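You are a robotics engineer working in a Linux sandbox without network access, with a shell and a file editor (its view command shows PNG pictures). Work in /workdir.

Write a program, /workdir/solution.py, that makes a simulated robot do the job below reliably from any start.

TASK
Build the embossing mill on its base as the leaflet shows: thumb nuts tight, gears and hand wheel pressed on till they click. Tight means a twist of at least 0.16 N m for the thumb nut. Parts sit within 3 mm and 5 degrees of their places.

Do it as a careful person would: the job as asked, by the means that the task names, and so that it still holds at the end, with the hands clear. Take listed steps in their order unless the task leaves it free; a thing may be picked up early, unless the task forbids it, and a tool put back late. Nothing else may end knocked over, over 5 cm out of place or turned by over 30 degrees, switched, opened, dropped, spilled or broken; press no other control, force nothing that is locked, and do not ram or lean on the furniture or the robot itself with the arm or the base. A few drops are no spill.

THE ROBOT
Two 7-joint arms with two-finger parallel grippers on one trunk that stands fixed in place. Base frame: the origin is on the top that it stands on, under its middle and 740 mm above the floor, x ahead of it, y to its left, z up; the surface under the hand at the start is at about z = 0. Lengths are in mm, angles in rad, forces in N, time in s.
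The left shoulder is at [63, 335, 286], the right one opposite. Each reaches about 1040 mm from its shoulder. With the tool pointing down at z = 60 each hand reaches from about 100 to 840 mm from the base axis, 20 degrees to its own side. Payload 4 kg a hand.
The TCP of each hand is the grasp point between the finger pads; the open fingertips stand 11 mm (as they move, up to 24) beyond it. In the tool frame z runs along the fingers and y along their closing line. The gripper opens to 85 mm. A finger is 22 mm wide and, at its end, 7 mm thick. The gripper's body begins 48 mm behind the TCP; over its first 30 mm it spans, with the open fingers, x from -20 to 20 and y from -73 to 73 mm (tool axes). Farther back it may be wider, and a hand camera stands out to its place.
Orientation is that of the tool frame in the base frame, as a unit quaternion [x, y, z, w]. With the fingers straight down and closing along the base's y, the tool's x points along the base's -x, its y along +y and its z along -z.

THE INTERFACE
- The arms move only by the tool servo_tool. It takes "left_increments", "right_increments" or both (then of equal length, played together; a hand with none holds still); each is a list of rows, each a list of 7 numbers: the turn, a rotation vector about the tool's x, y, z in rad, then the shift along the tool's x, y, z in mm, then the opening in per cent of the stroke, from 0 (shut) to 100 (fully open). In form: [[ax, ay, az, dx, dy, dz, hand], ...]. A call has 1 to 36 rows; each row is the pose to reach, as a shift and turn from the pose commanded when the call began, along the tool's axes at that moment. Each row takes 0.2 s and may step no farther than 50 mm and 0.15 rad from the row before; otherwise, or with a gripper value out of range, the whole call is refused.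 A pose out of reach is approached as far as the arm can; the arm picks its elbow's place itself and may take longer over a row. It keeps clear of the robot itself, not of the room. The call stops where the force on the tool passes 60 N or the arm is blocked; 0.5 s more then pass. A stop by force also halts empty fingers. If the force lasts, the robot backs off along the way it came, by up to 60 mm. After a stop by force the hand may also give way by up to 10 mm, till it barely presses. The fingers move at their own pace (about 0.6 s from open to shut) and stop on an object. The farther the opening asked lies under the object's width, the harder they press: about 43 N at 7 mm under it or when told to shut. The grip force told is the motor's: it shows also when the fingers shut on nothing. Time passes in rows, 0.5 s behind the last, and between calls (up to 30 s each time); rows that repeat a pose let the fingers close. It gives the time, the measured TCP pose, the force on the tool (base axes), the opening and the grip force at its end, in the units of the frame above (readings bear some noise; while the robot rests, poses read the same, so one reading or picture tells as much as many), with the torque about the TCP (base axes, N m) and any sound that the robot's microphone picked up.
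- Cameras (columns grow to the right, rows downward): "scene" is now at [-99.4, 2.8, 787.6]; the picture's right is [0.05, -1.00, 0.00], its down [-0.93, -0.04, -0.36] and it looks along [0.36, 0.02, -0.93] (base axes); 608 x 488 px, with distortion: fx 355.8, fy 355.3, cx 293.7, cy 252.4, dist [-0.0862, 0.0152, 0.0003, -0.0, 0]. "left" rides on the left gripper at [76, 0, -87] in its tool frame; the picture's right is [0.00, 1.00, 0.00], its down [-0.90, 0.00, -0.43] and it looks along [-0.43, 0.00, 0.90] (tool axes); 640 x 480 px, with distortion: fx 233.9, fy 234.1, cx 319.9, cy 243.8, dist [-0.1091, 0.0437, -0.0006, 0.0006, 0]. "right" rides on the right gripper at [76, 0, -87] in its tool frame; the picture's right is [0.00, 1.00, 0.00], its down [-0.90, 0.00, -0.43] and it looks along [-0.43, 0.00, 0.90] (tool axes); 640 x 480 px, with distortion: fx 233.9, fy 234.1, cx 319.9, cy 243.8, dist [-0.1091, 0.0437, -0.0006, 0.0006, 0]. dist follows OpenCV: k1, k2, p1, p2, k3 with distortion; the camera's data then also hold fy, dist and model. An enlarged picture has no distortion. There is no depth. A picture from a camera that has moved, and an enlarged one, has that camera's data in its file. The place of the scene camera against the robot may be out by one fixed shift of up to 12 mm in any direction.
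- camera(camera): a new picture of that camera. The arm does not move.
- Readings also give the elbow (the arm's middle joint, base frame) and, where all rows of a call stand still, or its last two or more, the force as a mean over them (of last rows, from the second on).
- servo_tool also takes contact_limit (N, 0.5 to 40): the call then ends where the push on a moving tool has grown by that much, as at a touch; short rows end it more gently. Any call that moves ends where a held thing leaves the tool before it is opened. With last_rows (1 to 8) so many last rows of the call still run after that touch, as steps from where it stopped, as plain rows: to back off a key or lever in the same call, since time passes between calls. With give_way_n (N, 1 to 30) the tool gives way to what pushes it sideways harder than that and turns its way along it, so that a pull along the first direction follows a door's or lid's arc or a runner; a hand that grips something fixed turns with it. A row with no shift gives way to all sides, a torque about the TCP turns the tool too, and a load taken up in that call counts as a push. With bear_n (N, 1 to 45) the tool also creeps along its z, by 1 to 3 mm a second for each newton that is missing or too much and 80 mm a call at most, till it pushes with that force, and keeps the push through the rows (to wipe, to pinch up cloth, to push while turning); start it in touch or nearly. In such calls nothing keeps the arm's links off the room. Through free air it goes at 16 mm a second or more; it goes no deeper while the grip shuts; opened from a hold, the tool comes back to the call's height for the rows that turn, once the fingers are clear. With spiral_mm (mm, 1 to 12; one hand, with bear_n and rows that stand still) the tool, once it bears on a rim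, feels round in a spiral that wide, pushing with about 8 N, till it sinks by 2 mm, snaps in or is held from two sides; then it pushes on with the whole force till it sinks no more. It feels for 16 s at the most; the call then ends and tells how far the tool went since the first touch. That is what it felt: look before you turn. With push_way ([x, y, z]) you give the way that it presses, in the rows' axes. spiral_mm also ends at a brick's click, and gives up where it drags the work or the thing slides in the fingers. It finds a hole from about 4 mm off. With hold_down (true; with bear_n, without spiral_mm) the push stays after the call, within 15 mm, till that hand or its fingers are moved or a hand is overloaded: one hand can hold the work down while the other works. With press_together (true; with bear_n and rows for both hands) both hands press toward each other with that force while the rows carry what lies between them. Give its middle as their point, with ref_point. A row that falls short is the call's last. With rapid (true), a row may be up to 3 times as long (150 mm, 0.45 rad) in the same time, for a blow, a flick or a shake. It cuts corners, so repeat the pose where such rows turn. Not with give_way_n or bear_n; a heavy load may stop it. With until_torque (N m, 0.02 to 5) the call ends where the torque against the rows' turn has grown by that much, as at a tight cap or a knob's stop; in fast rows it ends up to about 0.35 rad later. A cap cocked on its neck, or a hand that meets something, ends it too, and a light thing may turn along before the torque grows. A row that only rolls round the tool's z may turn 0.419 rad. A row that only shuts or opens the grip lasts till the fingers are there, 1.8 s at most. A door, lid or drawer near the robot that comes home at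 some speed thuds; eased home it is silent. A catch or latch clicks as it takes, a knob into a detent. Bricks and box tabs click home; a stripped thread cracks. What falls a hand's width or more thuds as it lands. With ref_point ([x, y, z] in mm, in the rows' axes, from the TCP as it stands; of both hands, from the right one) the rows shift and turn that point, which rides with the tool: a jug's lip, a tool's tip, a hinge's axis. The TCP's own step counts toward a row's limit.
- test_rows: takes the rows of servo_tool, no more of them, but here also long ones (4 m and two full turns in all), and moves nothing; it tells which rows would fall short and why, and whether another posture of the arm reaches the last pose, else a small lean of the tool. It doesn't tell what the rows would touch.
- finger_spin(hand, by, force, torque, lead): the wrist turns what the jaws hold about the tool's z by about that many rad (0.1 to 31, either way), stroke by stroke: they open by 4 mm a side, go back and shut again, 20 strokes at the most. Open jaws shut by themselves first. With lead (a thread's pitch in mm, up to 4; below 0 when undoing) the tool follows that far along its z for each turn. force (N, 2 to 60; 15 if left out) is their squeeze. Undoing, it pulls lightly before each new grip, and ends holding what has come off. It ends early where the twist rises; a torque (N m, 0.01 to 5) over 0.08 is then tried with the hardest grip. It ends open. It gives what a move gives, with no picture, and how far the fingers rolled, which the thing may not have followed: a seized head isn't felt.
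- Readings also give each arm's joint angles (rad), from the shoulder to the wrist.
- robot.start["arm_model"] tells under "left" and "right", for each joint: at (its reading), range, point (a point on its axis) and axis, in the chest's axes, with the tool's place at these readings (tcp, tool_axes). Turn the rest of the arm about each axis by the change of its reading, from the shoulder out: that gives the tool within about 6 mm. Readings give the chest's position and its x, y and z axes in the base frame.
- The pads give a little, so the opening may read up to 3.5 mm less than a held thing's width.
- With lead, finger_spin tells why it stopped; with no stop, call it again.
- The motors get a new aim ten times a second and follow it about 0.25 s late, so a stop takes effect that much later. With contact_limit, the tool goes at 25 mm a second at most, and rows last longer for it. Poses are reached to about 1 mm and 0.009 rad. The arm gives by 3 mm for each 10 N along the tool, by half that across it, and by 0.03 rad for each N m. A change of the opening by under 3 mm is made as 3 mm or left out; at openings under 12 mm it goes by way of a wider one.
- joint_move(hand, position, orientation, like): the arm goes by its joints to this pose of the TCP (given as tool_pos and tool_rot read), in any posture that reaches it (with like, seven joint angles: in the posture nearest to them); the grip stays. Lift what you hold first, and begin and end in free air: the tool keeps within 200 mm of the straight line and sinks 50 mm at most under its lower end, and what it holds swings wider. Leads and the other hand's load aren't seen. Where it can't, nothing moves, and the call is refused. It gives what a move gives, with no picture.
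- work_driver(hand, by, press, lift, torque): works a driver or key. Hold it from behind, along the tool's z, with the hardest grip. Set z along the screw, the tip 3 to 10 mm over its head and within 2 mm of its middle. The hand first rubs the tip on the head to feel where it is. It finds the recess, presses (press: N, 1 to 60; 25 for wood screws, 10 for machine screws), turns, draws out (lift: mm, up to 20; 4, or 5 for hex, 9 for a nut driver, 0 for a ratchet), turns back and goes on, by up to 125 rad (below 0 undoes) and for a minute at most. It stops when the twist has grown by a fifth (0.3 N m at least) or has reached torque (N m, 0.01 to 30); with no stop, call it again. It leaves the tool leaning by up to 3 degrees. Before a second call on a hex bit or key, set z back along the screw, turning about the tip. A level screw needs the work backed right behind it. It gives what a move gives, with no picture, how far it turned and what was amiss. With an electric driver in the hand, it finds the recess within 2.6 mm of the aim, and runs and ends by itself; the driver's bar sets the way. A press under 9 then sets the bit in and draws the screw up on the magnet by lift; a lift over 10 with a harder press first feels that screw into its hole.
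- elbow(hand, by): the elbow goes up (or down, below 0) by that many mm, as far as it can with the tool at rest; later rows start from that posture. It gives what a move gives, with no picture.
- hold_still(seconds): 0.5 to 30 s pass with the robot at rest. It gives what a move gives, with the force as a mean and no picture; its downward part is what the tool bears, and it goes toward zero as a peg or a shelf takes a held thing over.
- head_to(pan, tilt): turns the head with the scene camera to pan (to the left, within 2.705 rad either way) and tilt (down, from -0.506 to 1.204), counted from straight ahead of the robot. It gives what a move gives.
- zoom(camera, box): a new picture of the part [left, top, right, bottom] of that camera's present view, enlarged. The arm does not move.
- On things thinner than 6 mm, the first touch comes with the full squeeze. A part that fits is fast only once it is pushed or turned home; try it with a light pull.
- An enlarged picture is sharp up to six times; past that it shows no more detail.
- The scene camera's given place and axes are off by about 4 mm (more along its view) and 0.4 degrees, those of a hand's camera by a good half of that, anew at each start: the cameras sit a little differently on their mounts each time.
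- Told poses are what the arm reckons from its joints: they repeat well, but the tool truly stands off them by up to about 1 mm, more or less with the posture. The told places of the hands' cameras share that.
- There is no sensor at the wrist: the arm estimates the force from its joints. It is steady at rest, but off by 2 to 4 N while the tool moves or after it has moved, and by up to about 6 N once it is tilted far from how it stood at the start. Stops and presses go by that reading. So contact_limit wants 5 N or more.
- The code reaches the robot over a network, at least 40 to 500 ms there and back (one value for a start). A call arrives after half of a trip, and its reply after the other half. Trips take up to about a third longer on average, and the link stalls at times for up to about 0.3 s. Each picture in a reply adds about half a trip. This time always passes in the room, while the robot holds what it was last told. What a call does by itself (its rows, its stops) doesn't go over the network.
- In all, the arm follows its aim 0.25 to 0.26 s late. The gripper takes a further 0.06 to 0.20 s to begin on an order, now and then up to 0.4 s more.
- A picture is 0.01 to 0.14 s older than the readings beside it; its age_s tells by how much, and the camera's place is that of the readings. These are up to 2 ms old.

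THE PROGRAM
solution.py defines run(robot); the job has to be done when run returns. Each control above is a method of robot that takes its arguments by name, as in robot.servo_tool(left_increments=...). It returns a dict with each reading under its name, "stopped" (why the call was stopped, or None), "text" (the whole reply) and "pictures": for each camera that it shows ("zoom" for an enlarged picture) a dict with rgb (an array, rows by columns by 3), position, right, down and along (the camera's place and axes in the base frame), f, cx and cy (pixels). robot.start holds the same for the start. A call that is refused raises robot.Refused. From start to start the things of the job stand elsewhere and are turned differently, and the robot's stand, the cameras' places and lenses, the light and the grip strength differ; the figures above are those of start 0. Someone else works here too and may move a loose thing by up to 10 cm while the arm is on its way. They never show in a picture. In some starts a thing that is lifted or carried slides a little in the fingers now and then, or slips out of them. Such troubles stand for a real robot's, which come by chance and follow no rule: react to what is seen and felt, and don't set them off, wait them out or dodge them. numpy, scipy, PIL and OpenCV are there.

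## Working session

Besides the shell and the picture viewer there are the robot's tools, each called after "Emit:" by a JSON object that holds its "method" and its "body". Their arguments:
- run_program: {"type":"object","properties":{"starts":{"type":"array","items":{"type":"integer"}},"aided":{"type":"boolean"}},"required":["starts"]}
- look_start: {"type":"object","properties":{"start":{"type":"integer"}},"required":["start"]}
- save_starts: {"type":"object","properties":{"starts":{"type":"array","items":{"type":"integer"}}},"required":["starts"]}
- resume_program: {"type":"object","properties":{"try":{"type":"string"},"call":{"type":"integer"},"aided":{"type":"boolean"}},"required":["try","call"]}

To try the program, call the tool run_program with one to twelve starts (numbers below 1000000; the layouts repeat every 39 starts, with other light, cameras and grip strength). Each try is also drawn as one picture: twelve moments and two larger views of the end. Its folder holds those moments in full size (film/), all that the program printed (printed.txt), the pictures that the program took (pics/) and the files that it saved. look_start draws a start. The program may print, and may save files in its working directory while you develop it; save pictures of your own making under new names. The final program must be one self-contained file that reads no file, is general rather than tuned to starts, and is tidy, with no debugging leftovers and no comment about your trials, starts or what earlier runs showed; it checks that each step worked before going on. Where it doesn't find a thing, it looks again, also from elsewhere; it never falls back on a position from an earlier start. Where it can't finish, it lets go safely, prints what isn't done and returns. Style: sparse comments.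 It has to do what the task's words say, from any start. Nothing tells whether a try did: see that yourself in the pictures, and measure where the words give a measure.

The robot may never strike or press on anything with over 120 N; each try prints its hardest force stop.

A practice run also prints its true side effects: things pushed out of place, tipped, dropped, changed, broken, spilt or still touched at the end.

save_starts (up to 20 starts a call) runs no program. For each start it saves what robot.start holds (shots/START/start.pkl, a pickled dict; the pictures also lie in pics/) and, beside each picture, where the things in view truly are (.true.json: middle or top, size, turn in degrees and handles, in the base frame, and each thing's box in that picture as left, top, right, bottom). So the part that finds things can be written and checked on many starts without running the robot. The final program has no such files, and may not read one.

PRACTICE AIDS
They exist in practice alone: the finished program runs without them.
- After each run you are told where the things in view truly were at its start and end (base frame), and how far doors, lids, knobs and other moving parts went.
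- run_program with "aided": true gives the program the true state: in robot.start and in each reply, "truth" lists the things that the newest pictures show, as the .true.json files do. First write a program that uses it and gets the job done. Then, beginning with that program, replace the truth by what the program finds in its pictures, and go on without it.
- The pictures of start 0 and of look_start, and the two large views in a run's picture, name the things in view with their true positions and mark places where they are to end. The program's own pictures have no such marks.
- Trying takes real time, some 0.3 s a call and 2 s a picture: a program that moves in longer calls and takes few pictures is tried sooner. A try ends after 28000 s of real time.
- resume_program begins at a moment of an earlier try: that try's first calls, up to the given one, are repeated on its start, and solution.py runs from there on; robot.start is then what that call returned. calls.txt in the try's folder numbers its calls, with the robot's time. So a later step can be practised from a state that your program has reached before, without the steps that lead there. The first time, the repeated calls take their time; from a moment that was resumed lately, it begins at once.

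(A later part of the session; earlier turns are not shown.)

```bash
cd /workdir && cat src/50_arm.py src/60_world.py
```

```text
# ---------------------------------------------------------------- the robot's build

def fingertip(gap):
    """How far the fingers reach past the TCP at this opening."""
    return np.sqrt(57.5 ** 2 - (gap / 2 - 5.5) ** 2) - 33


@functools.lru_cache(None)
def hand_shape(gap, slim=False):
    """The hand with room to spare or, if slim, only what surely hides a held part from its camera."""
    g, tip = gap / 2, fingertip(gap)
    finger = [(11, (g, g + 7.5), (tip - 38, tip)), (7.5, (g, g + 13.5), (tip - 40, tip - 7)), (14, (g, g + 33), (tip - 60, tip - 40)),
              (19.5, (g if slim else min(g, 7 + g / 3), g + 13), (-80, tip - 43)), (14, (g, g / 2 + 53), (-66, tip - 56))]
    boxes = finger + [(x, (-b, -a), z) for x, (a, b), z in finger]
    if slim:
        return Shape([Solid(*box, edged=False) for box in boxes + [(20, 42, (-95, -60))]])
    boxes += [(20, 42, (-95, -48)), (14, 69, (-98, -56 - g / 4)), (30, 38, (-95, -79)), ((-58, -30), 20, (-122, -79)),
              ((62, 102), 16, (-120, -89)), ((30, 90), 12, (-122, -104)), ((30, 86), 46, (-172, -141))]
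    return Shape([Solid(*box, edged=False) for box in boxes] + [rod(39, (-150, -95), edged=False), rod(47, (-175, -141), edged=False)])


COLUMN = Shape([rod(48, (0, 240), edged=False), rod(66, (230, 335), edged=False), Solid((-72, 0), 44, (0, 90), edged=False)])


def mast(pan):
    T = turn(Z * pan)
    return [(block(47, 47, (0, 100), 2), T), (block((-75, 82), 28, (92, 118)), T), (block((-200, -50), 70, (650, 850)), T),
            strut(carry(T, (-10, 0, 100)), carry(T, (-138, 0, 660)), 32)]


def zyz(R):
    """Both sets of angles about z, y and z that make up each rotation."""
    a = np.c_[np.arctan2(R[:, 1, 2], R[:, 0, 2]), np.arccos(np.clip(R[:, 2, 2], -1, 1)), np.arctan2(R[:, 2, 1], -R[:, 2, 0])]
    return a, a * (1, -1, 1) + (pi, 0, pi)


class Chain:
    """An arm's kinematics; joint angles come in rows."""

    def __init__(self, model, chest):
        self.at, (self.lo, self.hi) = np.array(model['at']), np.array(model['range']).T
        self.point, axis = carry(chest, model['point']), unit(np.array(model['axis'])) @ chest[:3, :3].T
        self.axis, self.cross = axis, np.array([np.cross(np.eye(3), a) for a in axis])
        self.tool = chest @ frame(Rotation.from_matrix(np.array(model['tool_axes']).T).as_matrix(), model['tcp'])
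        upright, P, A = (a[0] for a in self.fk(np.zeros(7)))
        self.upright, self.sign = upright[:3, :3], np.sign(A.sum(1))
        self.shoulder = np.r_[P[0, :2], P[1, 2]]
        self.upper, self.fore, self.hand = P[3, 2] - P[1, 2], P[5, 2] - P[3, 2], upright[2, 3] - P[5, 2]

    def fk(self, q):
        q = np.atleast_2d(q) - self.at
        steps = np.eye(3) + np.sin(q)[..., None, None] * self.cross + (1 - np.cos(q))[..., None, None] * (self.cross @ self.cross)
        R, t, P, A = np.eye(3), 0, np.empty((len(q), 7, 3)), np.empty((len(q), 7, 3))
        for i in range(7):
            P[:, i], A[:, i] = R @ self.point[i] + t, R @ self.axis[i]
            R = R @ steps[:, i]
            t = P[:, i] - R @ self.point[i]
        T = np.tile(np.eye(4), (len(q), 1, 1))
        T[:, :3, :3], T[:, :3, 3] = R, t
        return T @ self.tool, P, A

    def reach(self, q, goal, steps=2):
        """The nearest joint angles for the goal, which is how the arm itself follows a row, and the miss that is left."""
        for k in range(steps + 1):
            T, P, A = self.fk(q)
            R = goal[:3, :3] @ T[:, :3, :3].transpose(0, 2, 1)
            miss = np.hstack([(goal[:3, 3] - T[:, :3, 3]) / 300, (R[:, [2, 0, 1], [1, 2, 0]] - R[:, [1, 2, 0], [2, 0, 1]]) / 2])
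            if k == steps:
                return q, 300 * norm(miss, axis=1)
            arms, i, j = (T[:, None, :3, 3] - P) / 300, [1, 2, 0], [2, 0, 1]
            J = np.concatenate([A[..., i] * arms[..., j] - A[..., j] * arms[..., i], A], 2)
            step = (J @ np.linalg.solve(J.transpose(0, 2, 1) @ J + 1e-4 * np.eye(6), miss[..., None]))[..., 0]
            q = q + step * np.minimum(1, 0.5 / (np.abs(step).max(1, keepdims=True) + 1e-9))

    def follow(self, q, poses):
        """Joint angles along the poses, for each of the first postures; nan from where the arm cannot follow."""
        track = [np.atleast_2d(q)]
        alive = np.ones(len(track[0]), bool)
        for pose in poses:
            q = np.full_like(track[0], np.nan)
            if alive.any():
                ahead, miss = self.reach(track[-1][alive], pose)
                good = (miss < 1.5) & self.within(ahead) & (np.abs(ahead - track[-1][alive]).max(1) < 0.6)
                alive[alive] = good
                q[alive] = ahead[good]
            track.append(q)
        return np.stack(track, 1)

    def within(self, q):
        return ((q > self.lo + 0.05) & (q < self.hi - 0.05)).all(-1) & (q[..., 3] > 0.3)

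    def postures(self, goal):
        """Joint angles for the goal with the elbow up or swung aside."""
        wrist = goal[:3, 3] - self.hand * goal[:3, 2] - self.shoulder
        bend = (wrist @ wrist - self.upper ** 2 - self.fore ** 2) / (2 * self.upper * self.fore)
        if not np.cos(self.hi[3]) < bend < 0.97:
            return np.zeros((0, 7))
        bend = np.arccos(bend)
        lean = np.arctan2(norm(wrist[:2]), wrist[2]) - np.arctan2(self.fore * np.sin(bend), self.upper + self.fore * np.cos(bend))
        swings = np.array([0, 0.2, -0.2, 0.45, -0.45, 0.75, -0.75, 1.1, -1.1])
        upper = Rotation.from_rotvec(np.outer(swings, unit(wrist))) * Rotation.from_euler('ZY', [np.arctan2(wrist[1], wrist[0]), lean])
        fore = (upper * Rotation.from_rotvec(Y * bend)).inv().as_matrix() @ goal[:3, :3] @ self.upright.T
        q = np.vstack([np.c_[a, np.full(len(a), bend), b] for a in zyz(upper.as_matrix()) for b in zyz(fore)]) * self.sign
        q = (q + pi) % (2 * pi) - pi
        q, miss = self.reach(q[(np.abs(q[:, 2]) < 2.2) & (np.abs(q[:, 4]) < 2.2)], goal)
        return q[(miss < 1) & self.within(q)]

    def clearance(self, q, obstacles):
        """The room that is left round the links, up to 60 mm, for joint angles of any shape."""
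        T, P, _ = self.fk(np.nan_to_num(q.reshape(-1, 7)))
        joints = np.stack([P[:, 1], P[:, 3], P[:, 5], P[:, 6]], 1)
        along = np.r_[np.linspace(0.4, 1, 5), np.linspace(1.15, 2, 7), np.linspace(2.3, 2.9, 3)]
        link, part = np.minimum(along.astype(int), 2), (along - np.minimum(along.astype(int), 2))[:, None]
        points = joints[:, link] * (1 - part) + joints[:, link + 1] * part
        room = np.minimum(distances(points, obstacles, 110), points[..., 2]).min(1) - 50
        own = norm(points[:, 7:] - np.clip(points[:, 7:], self.shoulder * (1, 1, 0), self.shoulder), axis=2).min(1) - 105
        return np.where(np.isnan(q[..., 0]), -1, np.minimum(room, own).reshape(q.shape[:-1]))

    def swing(self, q):
        """How far the elbow is swung from its highest place."""
        P = self.fk(q)[1]
        along = P[:, 5] - P[:, 1]
        return np.arccos(np.clip((unit(np.cross(along, P[:, 3] - P[:, 1])) * unit(np.cross(along, Z))).sum(1), -1, 1))

    def awkward(self, q):
        return self.swing(q) + np.maximum(np.abs(q) - (2.5, 1.8, 1.5, 2.35, 1.3, 1.85, 2.3), 0) @ (1, 1, 0.5, 2, 1, 2, 1)

    def column(self):
        return COLUMN, shift(self.shoulder * (1, 1, 0))

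    def stood_up(self):
        return [self.column(), strut(self.shoulder, self.shoulder + (-45, 0, 470), 60)]

    def links(self, q):
        P = self.fk(q)[1][0]
        return [strut(P[1], P[3] + 45 * unit(P[3] - P[1]), 58), strut(P[3], P[5] + 40 * unit(P[5] - P[3]), 52), strut(P[5], P[6], 47)]


def line(start, *ends, step=48.0):
    """Poses along straight moves from start through the ends, as rows may take them."""
    poses = []
    for end in ends:
        n = max(apart(start, end) / step, angle(start, end) / 0.14)
        n = int(np.ceil(n - 1e-4))
        poses += [between(start, end, k / n) for k in range(1, n + 1)]
        start = end
    return poses


def upright(yaw, tilt=0.0):
    """The tool pointing down, its fingers swung by tilt to the camera's side."""
    return turn(Z * yaw) @ turn(Y * (pi + tilt))


# ---------------------------------------------------------------- what stands where

class Thing:
    def __init__(self, kind, pose, eye=None):
        self.kind, self.pose, self.eye = kind, pose, eye
        self.seat, self.score = None, 0.0

    @property
    def body(self):
        return self.kind.shape, self.pose

    @property
    def middle(self):
        return carry(self.pose, self.kind.shape.mid)

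    @property
    def points(self):
        return carry(self.pose, self.kind.shape.skin)

    def surround(self, scale):
        return self.middle + scale * (carry(self.pose, self.kind.shape.corners) - self.middle)

    def overlap(self, bodies):
        return -distances(np.vstack([self.points, self.middle]), bodies, 1).min()

    def in_line_with(self, other):
        """The share of this thing's picture that the other one covers, in front of it or behind."""
        beyond = self.eye + 2 * (self.points[::5] - self.eye)
        return other.kind.shape.hides(carry(inv(other.pose), beyond), carry(inv(other.pose), self.eye), 0).mean()


def lying(views, kind, pose, spread, others=()):
    """The pose of a thing on the bench, moved onto its edges."""
    reaches = [r for r in (6, 4, 2.5) if r <= spread] + [2, 1.5, 1, 0.7]
    return fit_pose(views, kind.shape, pose, [spread, spread, 0.6, 0.003, 0.003, 0.15], reaches, others=others)


def base_in(view, guess):
    """The base's pose by one view alone, and how well it fits."""
    found = []
    for way in (0 * X, X, -X, Y, -Y):
        pose = fit_pose([view], BASE.shape, guess @ shift(7 * way), [10, 10, 4, 0.008, 0.008, 0.02], [9, 7, 5, 4, 3, 2, 1.5, 1, 0.6])
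        found.append((edge_score(view, BASE.shape, pose)[0], pose))
    return max(found, key=lambda f: f[0])


def hand_eye(views, mill):
    """The correction of the camera's seat and the base's pose that bring the views to agree, if three of them do."""
    start = shift(*mill[:2, 3], 0) @ turn(Z * rotvec(mill)[2])
    sigma = np.array([12, 12, 0.4, 0.001, 0.001, 0.03, 3, 3, 4, 0.006, 0.006, 0.006])

    def expected(view, x):
        return view.told @ inv(nudge(x[6:])) @ inv(view.told) @ start @ nudge(x[:6])

    def miss(view, pose, x):
        local, change = carry(inv(view.told) @ pose, 40 * Z), inv(view.told) @ pose @ inv(expected(view, x)) @ view.told
        return np.r_[(carry(change, local) - local) / (0.6, 0.6, 0.8), rotvec(change) / 0.002]

    seen = [(view, *base_in(view, start)) for view in views]
    good = [(view, pose) for view, score, pose in seen if score > max(0.45, 0.8 * max(s[1] for s in seen))]
    x = sigma * least_squares(lambda u: np.concatenate([u] + [miss(*g, u * sigma) for g in good]), 0 * sigma, loss='soft_l1', f_scale=2).x
    if sum(np.abs(miss(*g, x)).max() < 4 for g in good) >= 3:
        return nudge(x[6:]), start @ nudge(x[:6])


class World:
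    def __init__(self, pan):
        self.mast, self.room, self.furniture, self.things, self.upset = mast(pan), [], [], [], set()
        self.mill, self.bench = np.eye(4), np.array([[-300, -800], [900, 800]])

    def over_bench(self, points, margin=0.0):
        local = carry(inv(self.mill), points)[..., :2]
        return ((local > self.bench[0] + margin) & (local < self.bench[1] - margin)).all(-1)

    @property
    def loose(self):
        return [t for t in self.things if t.seat is None]

    @property
    def built(self):
        return [(BASE.shape, self.mill)] + [t.body for t in self.things if t.seat is not None]

    def spots(self, step, margin):
        return carry(self.mill, [(x, y, 10) for x in spaced(*self.bench[:, 0] + (margin, -margin), step)
                                 for y in spaced(*self.bench[:, 1] + (margin, -margin), step)])

    def known(self, kind):
        return [t for t in self.loose if t.kind is kind]

    def forget(self, thing):
        self.things = [t for t in self.things if t is not thing]

    def wanted(self, kind):
        return sum(len(seats) for k, seats in STEPS if k is kind) - sum(t.kind is kind and t.seat is not None for t in self.things)

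    def obstacles(self, but=None):
        return self.room + self.mast + self.furniture + [(BASE.shape, self.mill)] + [t.body for t in self.things if t is not but]

    def find_base(self, view):
        colours = Colours(view, self.over_bench)
        found = []
        for _, pose in colours.matches(BASE, np.eye(4), 300 * X, 500)[:4]:
            pose = fit_pose([view], BASE.shape, pose, [8, 8, 8, 0.005, 0.005, 0.1], [8, 6, 4, 3, 2])
            found.append((colours.score(BASE, pose)[0] + edge_score(view, BASE.shape, pose)[0], pose))
        score, pose = max(found, key=lambda f: f[0], default=(0, None))
        if score < 0.8:
            raise Trouble('the base is not to be seen')
        return pose

    def face_triangle(self, views):
        patch = (TRIANGLE + TRIANGLE.mean(0)) / 2
        redness = [max(shades(v.sample(v.project(carry(self.mill @ T, patch))[None]))[..., 1].mean() for v in views) for T in HALF_TURN]
        self.mill = self.mill @ HALF_TURN[int(np.argmax(redness))]

    def find_room(self, view):
        """The bench's edges, the walls behind it and beside the gears, and the leaflet that leans behind the mill."""
        self.bench = np.array([[-500, -900], [700, 900]])
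        colours = Colours(view, self.over_bench)
        blue = cv2.erode(np.uint8((colours.fits['bench'] * colours.free(0)) > 0.8), np.ones((3, 3), np.uint8))
        _, labels, stats, _ = cv2.connectedComponentsWithStats(blue)
        rows, columns = np.nonzero(np.isin(labels, 1 + np.flatnonzero(stats[1:, 4] > 0.15 * stats[1:, 4].max())))
        spots = carry(inv(self.mill), view.ground(np.c_[columns, rows], self.mill[2, 3]))[:, :2]
        self.set_room(np.percentile(spots, [0.15, 99.85], axis=0) + [[-5], [5]])
        rim = np.array([(0, y, 0) for y in spaced(-205, 205, 10)] + [(0, y, z) for y in (-210, 210) for z in spaced(5, 125, 6)])
        out = np.where(rim[:, 2:] == 0, -Z, np.sign(rim[:, 1:2]) * Y)
        known = colours.free(0)
        bare = colours.fits['bench'] * known + 0.5 * (1 - known)

        def contrast(T):
            pixels = np.float32(view.project(carry(T, [rim + 6 * out, rim - 6 * out])))
            return np.subtract(*cv2.remap(bare, pixels, None, cv2.INTER_LINEAR).mean(1))

        places = [self.mill @ shift(x, y, 0) @ turn(Y * pi / 6) for x in range(200, 320, 4) for y in range(-160, 161, 4)]
        self.furniture = [(LEAFLET, max(places, key=contrast))]

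    def set_room(self, bench):
        self.bench = (front, right), (back, left) = bench
        walls = [((back, back + 500), 2000, 2000), (2000, (right - 500, right), 2000)]
        next_bench = [((200, back), (left + 40, 2000), (0, 290)), ((front, back), (left + 20, 2000), (0, 60))]
        self.room = [(block(*bounds), self.mill) for bounds in walls + next_bench]

    def guesses(self, colours, kind, near, reach):
        """Poses worth a closer fit; a kind that has been upset may lie any way up."""
        rests = kind.rests if kind in self.upset else kind.rests[:1]
        for rest in rests:
            for _, pose in colours.matches(kind, rest, near, reach)[:self.wanted(kind) + 2]:
                middle = shift(carry(pose, kind.shape.mid))
                yield from [middle @ T @ inv(middle) @ pose for T in HALF_TURN] if kind.rest_of(rest) else [pose @ T for T in kind.lookalikes]
        yield from (t.pose for t in self.known(kind))

    def candidates(self, view, near, reach):
        colours, found = Colours(view, functools.partial(self.over_bench, margin=8)), []
        fixed = self.furniture + self.mast[:1] + self.built
        for kind in (k for k, _ in STEPS if self.wanted(k)):
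            for guess in self.guesses(colours, kind, near, reach):
                if norm((carry(guess, kind.shape.mid) - near)[:2]) > reach or np.less(colours.score(kind, guess), (0.15, 0.3)).any():
                    continue
                poses = [lying([view], kind, guess, 4)]
                if kind in self.upset and reach < 300:
                    poses.append(fit_pose([view], kind.shape, poses[0], [4, 4, 4, 0.1, 0.1, 0.1], [6, 5, 4, 3, 2.5, 2, 1.5, 1, 0.7]))
                for askew, pose in enumerate(poses):
                    thing = Thing(kind, pose, view.eye)
                    (colour, share), (edges, _) = colours.score(kind, pose), edge_score(view, *thing.body)
                    thing.score = (colour + edges) * min(1, 0.4 + 0.7 * share) - 0.2 * askew - 0.03 * (kind.rest_of(pose) > 0)
                    if colour > 0.3 and edges > 0.3 and thing.overlap(fixed) < 4.4 and thing.points[:, 2].min() > -3:
                        found.append(thing)
        stale = [t for t in self.loose if norm((t.middle - near)[:2]) < reach - 10 and colours.score(t.kind, t.pose)[1] > 0.7]
        return found, stale

    def update(self, views, near, reach):
        """Takes in the loose things that the views show within reach of a place."""
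        results = [self.candidates(view, near, reach) for view in views]
        seen = []
        for thing in sorted((t for found, _ in results for t in found), key=lambda t: -t.score):
            room = sum(t.kind is thing.kind for t in seen) < self.wanted(thing.kind)
            clear = thing.score > (1.1 if thing.kind.rest_of(thing.pose) else 0.85)
            if room and clear and thing.overlap([t.body for t in seen]) < 3 and all(thing.in_line_with(t) < 0.6 for t in seen):
                seen.append(thing)
        stale = [t for _, gone in results for t in gone]
        keep = [t for t in self.things if t.seat is not None or (t not in stale and t.overlap([s.body for s in seen]) < 3)]
        self.things = keep + seen
        return seen
```

```bash
cd /workdir && cat src/70_motion.py src/80_plan.py
```

```text
# ---------------------------------------------------------------- moving and looking

LINK_ROOM, TRAVEL_ROOM, RELEASE_SPARE = 12.0, 15.0, 7.0


class Slipped(Trouble):
    """The held part has left the fingers."""


class Link:
    """The robot, its newest readings and the clicks heard so far."""

    def __init__(self, robot):
        self.robot, self.readings, self.clicks = robot, dict(robot.start), 0

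    def __call__(self, control, **arguments):
        try:
            reply = getattr(self.robot, control)(**{k: np.asarray(v).tolist() for k, v in arguments.items()})
        except self.robot.Refused as refusal:
            raise Trouble(f'{control} was refused: {refusal}')
        self.readings.update(reply)
        self.clicks += any(word in str(reply.get('heard')) for word in ('click', 'snap'))
        return reply


class Camera:
    def __init__(self, link, name):
        picture = link.readings['pictures'][name]
        self.link, self.name, self.mount, self.correction = link, name, camera_frame(picture), np.eye(4)
        self.matrix = np.array([[picture['f'], 0, picture['cx']], [0, picture['fy'], picture['cy']], [0, 0, 1]])
        self.dist, self.size = np.array(picture['dist']), np.array(picture['rgb'].shape[1::-1])

    def view(self, points=None, blockers=(), carrier=np.eye(4)):
        """An enlarged picture that takes in the points as far as it can, or the whole field."""
        lo, hi = np.zeros(2), self.size
        if points is not None:
            local = carry(inv(carrier @ self.mount), points)
            local[:, 2] = np.maximum(local[:, 2], 0.55 * norm(local[:, :2], axis=1))
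            pixels = cv2.projectPoints(local, 0 * Z, 0 * Z, self.matrix, self.dist)[0][:, 0]
            lo, hi = np.clip([pixels.min(0), pixels.max(0)], 0, self.size)
            extent = self.size * np.clip(((hi - lo) / self.size).max(), 1 / 6, 1)
            lo = np.clip((lo + hi - extent) / 2, 0, self.size - extent)
            hi = lo + extent
        picture = self.link('zoom', camera=self.name, box=np.r_[lo, hi].astype(int))['pictures']['zoom']
        return View(picture, self.correction, blockers)


def round_about(centre, radius):
    angles = spaced(0, 2 * pi, 0.5)
    return centre + radius * np.c_[np.cos(angles), np.sin(angles), 0 * angles]


def raised(pose, level):
    return shift(0, 0, max(0.0, level - pose[2, 3])) @ pose


def sweep_room(points, poses, obstacles, limit):
    """The least distance from the obstacles and from the bench top, for points that ride along the poses."""
    cloud = np.vstack([carry(T, points) for T in poses])
    return distances(cloud, obstacles, limit).min(), cloud[:, 2].min()


class Arm:
    def __init__(self, link, side, world):
        start = link.readings
        self.link, self.side, self.world, self.other = link, side, world, None
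        self.chain = Chain(start['arm_model'][side], frame(np.array(start['chest axes']).T, start['chest position']))
        self.camera = Camera(link, side)
        self.camera.mount = inv(self.tool) @ self.camera.mount
        self.opening, self.load, self.held, self.parked, self.setbacks = 85.0, None, None, False, []

    def read(self, what):
        return np.array(self.link.readings[f'{self.side}_{what}'])

    @property
    def tool(self):
        return frame(Rotation.from_quat(self.read('tool_rot')).as_matrix(), self.read('tool_pos'))

    @property
    def q(self):
        return self.read('joint angles')

    @property
    def gap(self):
        return float(np.clip(self.read('finger_gap'), 0, 85))

    def bodies(self):
        return [self.chain.column(), *self.chain.links(self.q), (hand_shape(round(self.gap)), self.tool)]

    def obstacles(self, but=None, whole=True):
        """What this arm has to keep off; unless whole, the other arm is taken to be parked."""
        return self.world.obstacles(but or self.load) + (self.other.bodies() if whole else self.other.chain.stood_up())

    def look(self, points, mill=True):
        blockers = self.bodies() + self.other.bodies() + self.world.mast + self.world.furniture + self.world.built * mill
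        return self.camera.view(points, blockers, self.tool)

    def viewpoint(self, target, turned, distance):
        pose = shift(target) @ turned
        return pose @ shift(-self.camera.mount[:3, 3] - distance * unit(Z - 0.25 * X))

    def play(self, poses, opening=None, settle=0, **options):
        """Runs through the poses; tells whether the last was reached. Only with options may the arm stop early."""
        self.opening, self.parked = self.opening if opening is None else min(opening, 85.0), False
        ahead = list(poses) or [self.tool]
        goal = ahead[-1]
        ahead += [goal] * settle
        while ahead:
            batch, ahead = ahead[:36], ahead[36:]
            steps = [inv(self.tool) @ T for T in batch]
            rows = [np.r_[rotvec(T), T[:3, 3], max(self.opening, 0) / 0.85] for T in steps]
            stopped = self.link('servo_tool', **{f'{self.side}_increments': rows}, **options)['stopped']
            self.check_load()
            if self.load is None and 'left the tool' in str(stopped):
                # What the fingertips only pushed on counts as held, so its parting ends the call.
                rest = batch[int(np.argmin([apart(self.tool, T) + 300 * angle(self.tool, T) for T in batch])):] + ahead
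                ahead, stopped = line(self.tool, rest[0]) + rest[1:], None
            elif stopped:
                break
        reached = apart(self.tool, goal) < 4 and angle(self.tool, goal) < 0.04
        if not reached and not options and (stopped or not self.straight(goal, settle=1, contact_limit=20)):
            raise Trouble(f'the {self.side} arm fell short: {stopped}')
        return reached and not stopped

    def check_load(self):
        if self.load is not None:
            self.load.pose = self.tool @ self.held
            if self.gap < self.opening + 3.5:
                name, self.load = self.load.kind.name, None
                raise Slipped(f'the {name} left the fingers')

    def straight(self, *ends, step=45.0, **options):
        return self.play(line(self.tool, *ends, step=step), **options)

    def grip(self, opening):
        self.play([], opening, contact_limit=40)

    def let_go(self, away):
        self.load = None
        self.grip(self.gap + RELEASE_SPARE)
        self.straight(shift(away) @ self.tool, settle=1)

    def sight_load(self):
        """Finds how the part sits in the fingers, in which it may have slid or turned; tells how well it is seen."""
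        kind, tool, pose, found = self.load.kind, self.tool, self.load.pose, []
        view = self.camera.view(self.load.surround(1.3), [(hand_shape(round(self.gap), True), tool)] + self.world.built, tool)
        pads, sigma = tool @ shift(0, 0, 15), [4, 0.3, 4, 0.006, 0.08, 0.006, 0.1 if kind.round else 1e-4]
        starts = sorted(itertools.product((0, 6, -6, 12, -12, 18, -18), (0, 7, -6), (0, 0.15, -0.15, 0.32, -0.32)), key=lambda s: norm(np.multiply(s, (1, 1, 45))))
        for tried, (dx, dz, pivot) in enumerate(starts, 1):
            for look in kind.lookalikes if kind.round else HALF_TURN[:1]:
                def poses(x):
                    return [pads @ nudge(x) @ shift(dx, 0, dz) @ turn(Y * pivot) @ inv(pads) @ pose @ look @ turn(Z * x[6])]

                fitted = poses(align([view], kind.detail, poses, sigma, [4.5, 3.5, 3, 2, 1.5, 1, 0.6][2 * (tried == 1):]))[0]
                slide = norm(carry(fitted, kind.shape.mid) - carry(pose, kind.shape.mid)) + 45 * norm(np.cross(fitted[:3, 2], pose[:3, 2]))
                score, share = edge_score(view, kind.detail, fitted)
                found.append((score * min(1, 0.4 + 0.75 * share) - 0.003 * slide, fitted))
            score, best = max(found, key=lambda f: f[0])
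            if score > {1: 0.78, 12: 0.7, 45: 0.62}.get(tried, 1):
                break
        if score > 0.4:
            self.load.pose, self.held = best, inv(tool) @ best
        return score

    def room(self, poses, gap):
        return min(sweep_room(hand_shape(round(gap)).skin[::3], poses, self.obstacles(whole=False) + [self.chain.column()], 25))

    def press(self, way, force, opening=None, **options):
        """Pushes along the way with the force; tells how far the tool got."""
        start = self.tool
        self.play([start] * 3, opening, bear_n=force, push_way=way @ start[:3, :3], **options)
        return (self.tool - start)[:3, 3] @ way

    def options(self, first, then, obstacles):
        """Postures at the first pose from which the arm can go straight on through the others, and what each costs."""
        q = self.chain.postures(first)
        if not len(q):
            return q, np.zeros(0)
        track = self.chain.follow(q, line(first, *then, step=60))
        room = self.chain.clearance(track, obstacles).min(1)
        free = room > LINK_ROOM
        return q[free], self.chain.awkward(track[free, -1]) + np.maximum(45 - room[free], 0) / 40

    def travel(self, goal, then=(), opening=None):
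        self.play(Router(self, goal, then, opening or self.gap).rows(), opening, settle=2)

    def park(self):
        """Stands the arm up, above the other one's work and out of the head's view."""
        inward = -np.sign(self.chain.shoulder[1])
        for bearing, lean in itertools.product((0.0, 0.5 * inward, -0.5 * inward), (-0.1, 0.1)):
            if not self.parked:
                q = np.r_[bearing * self.chain.sign[0], lean, 0, 0.9, 0, 1.2, np.clip(self.q[6], -2.2, 2.2)]
                goal = self.chain.fk(q)[0][0]
                if len(self.options(goal, [], self.obstacles())[0]):
                    self.travel(goal)
                    self.parked = True


class Router:
    """Finds rows up, over and down to a goal that keep the hand and the links free and leave the moves after it open."""

    def __init__(self, arm, goal, then, gap):
        self.arm, self.chain, self.goal, self.then = arm, arm.chain, goal, list(then)
        self.obstacles = arm.obstacles()
        self.solid = self.obstacles + [arm.chain.column()]
        self.hand = self.body = np.vstack([hand_shape(round(g)).skin[::5] for g in {arm.gap, gap}])
        if arm.load is not None:
            self.body = np.vstack([self.hand, carry(arm.held, arm.load.kind.shape.skin[::3])])
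        self.least = np.clip(arm.chain.clearance(arm.q, self.obstacles) - 2, -0.5, LINK_ROOM)

    def lifts(self, pose):
        """Poses straight above this one with the hand in the open, and what each costs."""
        found, below = [], pose
        least = min(sweep_room(self.hand, [pose], self.solid, 3)[0] - 2, 1)
        for level in [pose[2, 3]] + [z for z in (90, 120, 150, 200, 250, 320, 420) if z > pose[2, 3] + 10]:
            lifted = raised(pose, level)
            if sweep_room(self.hand, [below] + line(below, lifted, step=20), self.solid, 3)[0] < least:
                break
            room, lowest = sweep_room(self.body, [lifted], self.solid, 20)
            if min(room, lowest) > TRAVEL_ROOM:
                found.append(((level - pose[2, 3]) / 300 + max(70 - lowest, 0) / 25, lifted))
            below = lifted
        return found

    def leg(self, start, q, posture, end=None):
        """Rows that follow the tool as the joints go evenly to the posture; None where the hand would not be free."""
        steps = np.linspace(q, posture, 25)
        T = self.chain.fk(steps)[0]
        rows = np.r_[0, np.cumsum(np.maximum(apart(T[:-1], T[1:]) / 44, angle(T[:-1], T[1:]) / 0.13) + 1e-6)]
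        at = np.linspace(0, rows[-1], 2 * int(rows[-1]) + 3)
        T = self.chain.fk(np.stack([np.interp(at, rows, joint) for joint in steps.T], 1))[0]
        if min(sweep_room(self.body, T[1:-1], self.solid, 20)) > TRAVEL_ROOM - 1:
            return line(start, *T[2:-1:2], T[-1] if end is None else end)

    def follow(self, q, poses):
        track = self.chain.follow(q, poses)[0]
        if self.chain.clearance(track, self.obstacles).min() > self.least:
            return track[-1]

    def attempts(self, nodes, targets):
        """Pairs of a reached place and a target posture: the direct ones, then ones from ever new places on random detours."""
        def cost(node, target):
            return node[0] + target[0] + 0.3 * np.abs(target[1] - node[1]).max()

        yield from sorted(itertools.product(nodes, targets), key=lambda pair: cost(*pair))[:60]
        rng = np.random.default_rng(0)
        for _ in range(500):
            spent, q, start, rows = min((nodes[i] for i in rng.integers(len(nodes), size=2)), key=lambda n: n[0])
            toward = rng.uniform(0, 0.7) * (targets[rng.integers(len(targets))][1] - q)
            step = rng.uniform(0.4, 1.2) * rng.normal((0, -0.1, 0, -0.15, 0, 0.1, 0), (0.5, 0.25, 0.5, 0.25, 0.6, 0.5, 0.6))
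            leg = self.leg(start, q, np.clip(q + toward + step, self.chain.lo + 0.2, self.chain.hi - 0.2))
            q = self.follow(q, leg) if leg else None
            if q is not None:
                nodes.append((spent + len(leg) / 20, q, leg[-1], rows + leg))
                yield nodes[-1], min(targets, key=lambda target: cost(nodes[-1], target) + rng.uniform(0, 1.5))

    def rows(self):
        arm, chain, nodes, targets, found = self.arm, self.chain, [], [], []
        for cost, start in self.lifts(arm.tool):
            q = self.follow(arm.q, line(arm.tool, start))
            if q is not None:
                nodes.append((cost, q, start, line(arm.tool, start)))
        for cost, end in self.lifts(self.goal) if sweep_room(self.hand, [self.goal], self.solid, 3)[0] > 1 else ():
            targets += [(cost + more, q, end) for q, more in zip(*arm.options(end, [self.goal] + self.then, self.obstacles))]
        if not targets:
            raise Trouble(f'the {arm.side} hand has no room')
        for (spent, q, start, rows), (_, posture, end) in self.attempts(nodes or [(0, arm.q, arm.tool, [])], targets):
            leg = self.leg(start, q, posture, end)
            q = None if leg is None else self.follow(q, leg + line(end, self.goal) + line(self.goal, *self.then, step=60))
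            if q is not None:
                awkward, wanted = chain.awkward(np.array([q, posture]))
                found.append((awkward + (len(rows) + len(leg)) / 40, rows + leg + line(end, self.goal)))
                if awkward < wanted + 0.6 or len(found) > 5:
                    break
        if not found:
            raise Trouble(f'the {arm.side} arm has no free way')
        return min(found, key=lambda f: f[0])[1]


# ---------------------------------------------------------------- choosing a grasp

TILTS = np.radians([0, 10, -10, 20, -20, 29, -29, 37, -37, 45, -45, 53, -53])
SLIDES, BITES = np.array([0, 3, -3, 6, -6, 9, -9, 15, -15, 22, -22, 30, -30.0]), np.array([19, 14, 10, 6, 2.5])
LOOK_HEIGHT, HOVER = 85.0, 18.0
Grasp = collections.namedtuple('Grasp', 'cost pose width centred')
Plan = collections.namedtuple('Plan', 'cost arm thing grasp pick opening seat twin release')


def grasps(kind, pose, thorough):
    """Tool poses, in the part's own frame, that take it from above as it lies; the soundest first."""
    found, back, centre = [], inv(pose), carry(pose, kind.shape.mid)
    floor = max(0.0, carry(pose, kind.shape.corners)[:, 2].min()) + kind.bare
    for pinch in kind.pinches:
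        axis, points = pose[:3, :3] @ pinch.axis, carry(pose, pinch.points)
        if abs(axis[2]) > 0.35:
            continue
        middle, full = points.mean(0), None
        for tilt, y in itertools.product(TILTS, (axis, -axis)):
            z = unit(y * y[2] - Z)
            R = np.c_[np.cross(y, z), y, z] @ turn(Y * tilt)[:3, :3]
            u, _, w = ((points - middle) @ R).T
            under = np.abs(u - SLIDES[:, None]) < 10.6
            first = np.where(under, w, 1e3).min(1)
            lowest = middle[2] + SLIDES * R[2, 0] - 11 * abs(R[2, 0]) - (pinch.width / 2 + 14) * abs(R[2, 1]) - floor
            depth = np.minimum(first[:, None] + BITES, lowest[:, None] / -R[2, 2])
            held = under[:, None] & (w < depth[..., None])
            count = held.sum(-1)
            full = full or count[0, 2]
            mean_u, mean_w = (held @ v / np.maximum(count, 1) for v in (u, w))
            lever = (middle + mean_u[..., None] * R[:, 0] + mean_w[..., None] * R[:, 2] - centre) @ np.cross(y, z)
            cost = abs(tilt) + 1.5 * abs(axis[2]) + np.abs(lever) / 12 + np.abs(mean_u - SLIDES[:, None]) / 20
            cost += np.maximum(8 - (depth - mean_w), 0) / 8 + 1.5 * np.maximum(1 - count / max(full, 1), 0)
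            cost[(count < 0.3 * max(full, 1)) | (depth - mean_w < 1.8) | (np.diff(depth, prepend=np.inf) == 0)] = np.inf
            for i, j in np.argwhere(cost < min(cost.min() + 2.5 - 3 * min(abs(tilt), 0.7) + 9 * thorough, 9)):
                tool = frame(R, middle + SLIDES[i] * R[:, 0] + (depth[i, j] - fingertip(pinch.width)) * R[:, 2])
                found.append(Grasp(cost[i, j], back @ tool, pinch.width, tilt == 0 and i == 0))
    return sorted(found, key=lambda g: g.cost)


class Planner:
    """Weighs ways for one arm to bring one thing to one of several places."""

    def __init__(self, arm, thing, thorough=False):
        self.arm, self.thing, self.kind, self.thorough, self.known = arm, thing, thing.kind, thorough, {}
        self.obstacles = arm.obstacles(but=thing, whole=False)
        self.solid = self.obstacles + [arm.chain.column()]

    def remembered(self, function, pose, grain, *more):
        key = function.__name__, np.round(pose[:3] / (0.02, 0.02, 0.02, grain) + 0.013).astype(int).tobytes(), *more
            self.known[key] = function(pose, *more)

    def strain(self, pose, way):
        """The least cost of a posture that brings the tool down to the pose, the last stretch along the way."""
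        before = shift(way) @ pose
        costs = self.arm.options(raised(before, 120 if self.thorough else 200), [before, pose], self.obstacles)[1]
        setbacks = sum(apart(T, pose) < 40 and angle(T, pose) < 0.5 for T in self.arm.setbacks)
        return costs.min(initial=np.inf) + 1.5 * setbacks if setbacks < 3 else np.inf

    def room(self, poses, gap, more=()):
        room, lowest = sweep_room(hand_shape(round(gap)).skin, poses, self.solid + list(more), 8)
        return room if lowest > 0.5 else -1

    def pick(self, grasp):
        """The cost of taking the thing so, and the opening to come with."""
        tool = self.thing.pose @ grasp.pose
        cost = self.remembered(self.strain, tool, 25, (0, 0, LOOK_HEIGHT))
        if cost == np.inf:
            return cost, None
        best = np.inf, None
        for spare in (16, 8, 5) if self.thorough else (16, 8):
            gap = min(grasp.width + spare, 85)
            room = self.room([tool], gap)
            if room > 1.5 and self.room([shift(0, 0, h) @ tool for h in (0, 5, 10, 18)], gap, [self.thing.body]) > 1.5:
                room = min(room, self.room([shift(0, 0, h) @ tool for h in (10, 22, 36, 55, 80, 110)], gap))
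                if room > 1.5:
                    best = min(best, (cost + 0.2 * max(6 - room, 0) + (16 - spare) / 20, gap), key=lambda b: b[0])
                if room >= 6:
                    break
        return best

    def place(self, tool, width, axis, entry, drop):
        """The cost of leaving the thing with this pose of the tool, and how far short of it the fingers have to let go."""
        axis, gap = np.array(axis), width + RELEASE_SPARE
        strain = self.remembered(self.strain, tool, 25, tuple(np.round(axis * (entry + HOVER)))) if tool[2, 2] < 0.05 else np.inf
        if strain == np.inf or self.room([shift(axis * drop) @ tool], gap) < 1:
            return np.inf, None
        release = 0.0
        while (room := self.room([shift(axis * release) @ tool], gap)) < 1:
            release = min(drop, release + max(1.2 - room, 0.7))
        way = [shift(axis * h) @ tool for h in np.r_[np.arange(release + 8, entry, 16), entry + HOVER]]
        if self.room(way + [shift(0, 0, h) @ way[-1] for h in (25, 60, 110)], gap) < 1:
            return np.inf, None
        return strain + 0.06 * release + 0.1 * max(3 - room, 0), release

    def placing(self, grasp, seats, twins, entry, drop):
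        """The cheapest (cost, seat, twin, release) for a grasp."""
        best = np.inf, None, None, None
        for seat, twin in itertools.product(seats, twins):
            tool = seat @ twin @ grasp.pose
            cost, release = self.remembered(self.place, tool, 0.7, grasp.width, tuple(np.round(seat[:3, 2], 3)), entry, drop)
            cost += 0.3 * abs(tool[2, 1]) + 0.03 * angle(tool, self.thing.pose @ grasp.pose)
            if cost < best[0]:
                best = cost, seat, twin, release
        return best

    def plan(self, seats, twins, entry, drop, bound=np.inf, centred=False):
        best, now, enough = None, self.arm.tool, np.inf
        ups = np.array([(seat @ twin)[2, :3] for seat in seats for twin in twins])
        for grasp in grasps(self.kind, self.thing.pose, self.thorough):
            if grasp.cost >= min(bound, enough):
                break
            if not ((ups @ grasp.pose[:3, 2] < 0.05) & (np.abs(ups @ grasp.pose[:3, 1]) < 0.75)).any():
                continue
            tool = self.thing.pose @ grasp.pose
            cost = grasp.cost + 0.1 * angle(now, tool) * (not self.arm.parked)
            if cost >= bound or (centred and not grasp.centred) or self.remembered(self.strain, tool, 25, (0, 0, LOOK_HEIGHT)) == np.inf:
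                continue
            there, *where = self.placing(grasp, seats, twins, entry, drop)
            if cost + there < bound:
                here, opening = self.pick(grasp)
                if cost + there + here < bound:
                    best = Plan(cost + there + here, self.arm, self.thing, grasp, tool, opening, *where)
                    bound, enough = best.cost, min(enough, grasp.cost + 0.5)
        return best
```

```bash
cd /workdir && cat src/85_fit.py
```

```text
# ---------------------------------------------------------------- seating a part

class Fitting:
    """Slides the held part onto its seat; heights count from there, along the way it comes in."""

    def __init__(self, plan, seat):
        self.plan, self.seat, self.arm, self.thing, self.kind = plan, seat, plan.arm, plan.thing, plan.thing.kind
        self.world, self.place = plan.arm.world, plan.arm.world.mill @ seat

    @property
    def axis(self):
        return self.place[:3, 2]

    @property
    def height(self):
        return (inv(self.place) @ self.arm.tool @ self.arm.held @ inv(self.plan.twin))[2, 3]

    def tool_at(self, height):
        return self.place @ shift(0, 0, height) @ self.plan.twin @ inv(self.arm.held)

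    def sight_seat(self):
        """The seat as this hand sees it from here, which takes out the arm's own small errors."""
        view = self.arm.look(carry(self.world.mill, BASE.shape.corners), mill=False)
        others = self.world.built[1:] + [self.thing.body]
        mill = fit_pose([view], BASE.shape, self.world.mill, [1, 1, 0.7, 0.002, 0.002, 0.004], [2.5, 2, 1.5, 1, 0.6], others=others)
        self.place = mill @ self.seat

    def advance(self, target, slack, step, force):
        """Goes down to the target, feeling round for the way where the part stands on an edge above the slack."""
        for feel in (True, True, False):
            if self.height > target + 1:
                free = self.height > self.kind.entry + 1
                goal = self.tool_at(target) if free else shift(self.axis * (target - self.height)) @ self.arm.tool
                self.arm.straight(*[self.tool_at(self.kind.entry + 0.5)] * bool(free), goal, step=step, contact_limit=force)
            if self.height < slack:
                return True
            if feel:
                self.arm.press(-self.axis, 9, spiral_mm=3)
        return False

    def enter(self):
        end, slack = self.plan.release + 0.4, max(self.plan.release, self.kind.drop) + 2.5
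        first = max(end, self.kind.entry - 20)
        return self.advance(first, max(first + 2.5, slack), 4, 8) and self.advance(end, slack, 45, 15)

    def withdraw(self):
        return self.axis * (self.kind.entry + HOVER - self.height)

    def offset(self):
        """How far from its seat the part is seen to be."""
        shape, thing, found = self.kind.shape, self.thing, []
        view = self.arm.look(thing.surround(1.4), mill=False)
        others, seated = [body for body in self.world.built if body[1] is not thing.pose], self.place @ self.plan.twin
        for height in (0, 4, 9, 15):
            pose = fit_pose([view], shape, shift(self.axis * height) @ seated, [1, 1, 2, 0.02, 0.02, 0.01], [2.5, 2, 1.5, 1, 0.6], self.place, others)
            found.append((edge_score(view, shape, pose, others)[0] - 0.04 * (height > 0), pose))
        score, pose = max(found, key=lambda f: f[0])
        return score, inv(self.place) @ pose @ inv(self.plan.twin)

    def adapt(self):
        """Fits the plan to how the part really sits in the fingers."""
        plan, grasp = self.plan, self.plan.grasp._replace(pose=inv(self.arm.held))
        if apart(grasp.pose, plan.grasp.pose) > 2.5 or angle(grasp.pose, plan.grasp.pose) > 0.05:
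            twins = [T for T in self.kind.twins if angle(T, plan.twin) < 0.4]
            cost, _, twin, release = Planner(self.arm, self.thing).placing(grasp, [plan.seat], twins, self.kind.entry, self.kind.drop + 3)
            if cost == np.inf:
                raise Trouble(f'the {self.kind.name} has slid too far in the fingers')
            self.plan = plan._replace(grasp=grasp, twin=twin, release=release)

    def insert(self):
        arm, kind = self.arm, self.kind
        self.adapt()
        arm.travel(self.tool_at(kind.entry + HOVER), [self.tool_at(self.plan.release)])
        for _ in range(3):
            arm.sight_load()
            self.adapt()
            self.sight_seat()
            arm.straight(self.tool_at(kind.entry + HOVER), self.tool_at(kind.entry + 5), settle=1)
            try:
                if self.enter():
                    return
            except Slipped:
                if self.height > kind.entry - 6:
                    raise
                return
            arm.straight(shift(self.withdraw()) @ arm.tool, settle=1)
        raise Trouble(f'the {kind.name} does not go onto its seat')

    def run(self):
        self.insert()
        self.thing.seat = self.seat
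        self.thing.pose = self.world.mill @ self.seat @ self.plan.twin
        self.arm.load = None
        return self.finish()

    def finish(self):
        self.arm.let_go(self.withdraw())
        self.offset()
        return True


class Screwing(Fitting):
    def enter(self):
        return self.advance(THREAD - 3, THREAD + 3, 3, 6)

    def spin(self, by):
        """Turns the nut on; tells whether it met the twist."""
        reply = self.arm.link('finger_spin', hand=self.arm.side, by=by, lead=PITCH, torque=TWIST)
        self.arm.opening = self.arm.gap
        return 'twist' in str(reply['stopped'])

    def finish(self):
        arm, tight = self.arm, False
        arm.press(-self.axis, 5)
        for _ in range(9):
            tight = self.spin(4 * pi) and self.spin(pi / 2)
            if tight:
                break
        arm.straight(shift(self.withdraw()) @ arm.tool, settle=1)
        self.offset()
        return tight


class Clicking(Fitting):
    """The grip only slides the part on; the fingertips then push on its face till it clicks."""

    def enter(self):
        self.clicks = self.arm.link.clicks
        return self.advance(0, 5, 4, 8)

    @property
    def clicked(self):
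        return self.arm.link.clicks > self.clicks

    def pushes(self):
        """Openings and tool poses, turned as the tool is, that bring the fingertips near the middle of the face; the best first."""
        turned, face, found = frame(self.arm.tool[:3, :3]), self.kind.shape.solids[0].hi[2], []
        obstacles = self.arm.obstacles()
        for gap, x, y in itertools.product((16, 24, 0), (0, 3, -3, 6, -6), (0, 3, -3, 6, -6)):
            tips = carry(turned, [(side, 0, fingertip(gap)) for side in (-11, 11)])
            leading = np.average(tips, 0, np.exp(-tips @ self.axis))
            aside = np.cross(self.axis, np.cross(carry(turned, (x, y, 0)), self.axis))
            pose = shift(carry(self.place, (face + 3.5) * Z) - leading + aside) @ turned
            room, lowest = sweep_room(hand_shape(gap).skin, [shift(self.axis * h) @ pose for h in (0, 6, 12, 20, 28)], obstacles, 5)
            if room > 1 and lowest > 1:
                found.append((np.hypot(x, y) / 3 + 3 * max(2.2 - room, 0) + 0.02 * abs(gap - 16), gap, pose))
        return [f[1:] for f in sorted(found, key=lambda f: f[0])]

    def push(self, gap, pose):
        arm = self.arm
        clear = shift(self.axis * (max(self.kind.shape.box.hi[2], self.kind.entry) - 6)) @ pose

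        def back():
            return shift(self.axis * max((clear - arm.tool)[:3, 3] @ self.axis, 0)) @ arm.tool

        arm.straight(back(), clear)
        arm.grip(gap)
        arm.straight(shift(self.axis * -2) @ pose, step=5, contact_limit=7)
        for force in (24, 35, 45):
            if not self.clicked:
                arm.press(-self.axis, force)
        if not self.clicked:
            arm.straight(shift(self.axis * -3) @ arm.tool, step=0.5, settle=2, contact_limit=10)
        arm.straight(back(), settle=1)

    def finish(self):
        self.arm.let_go(self.withdraw())
        for gap, pose in self.pushes()[:6:2]:
            if not self.clicked:
                self.push(gap, pose)
        self.offset()
        return self.clicked


FITTINGS = {NUT: Screwing, YELLOW_GEAR: Clicking, BLUE_GEAR: Clicking, WHEEL: Clicking}
```

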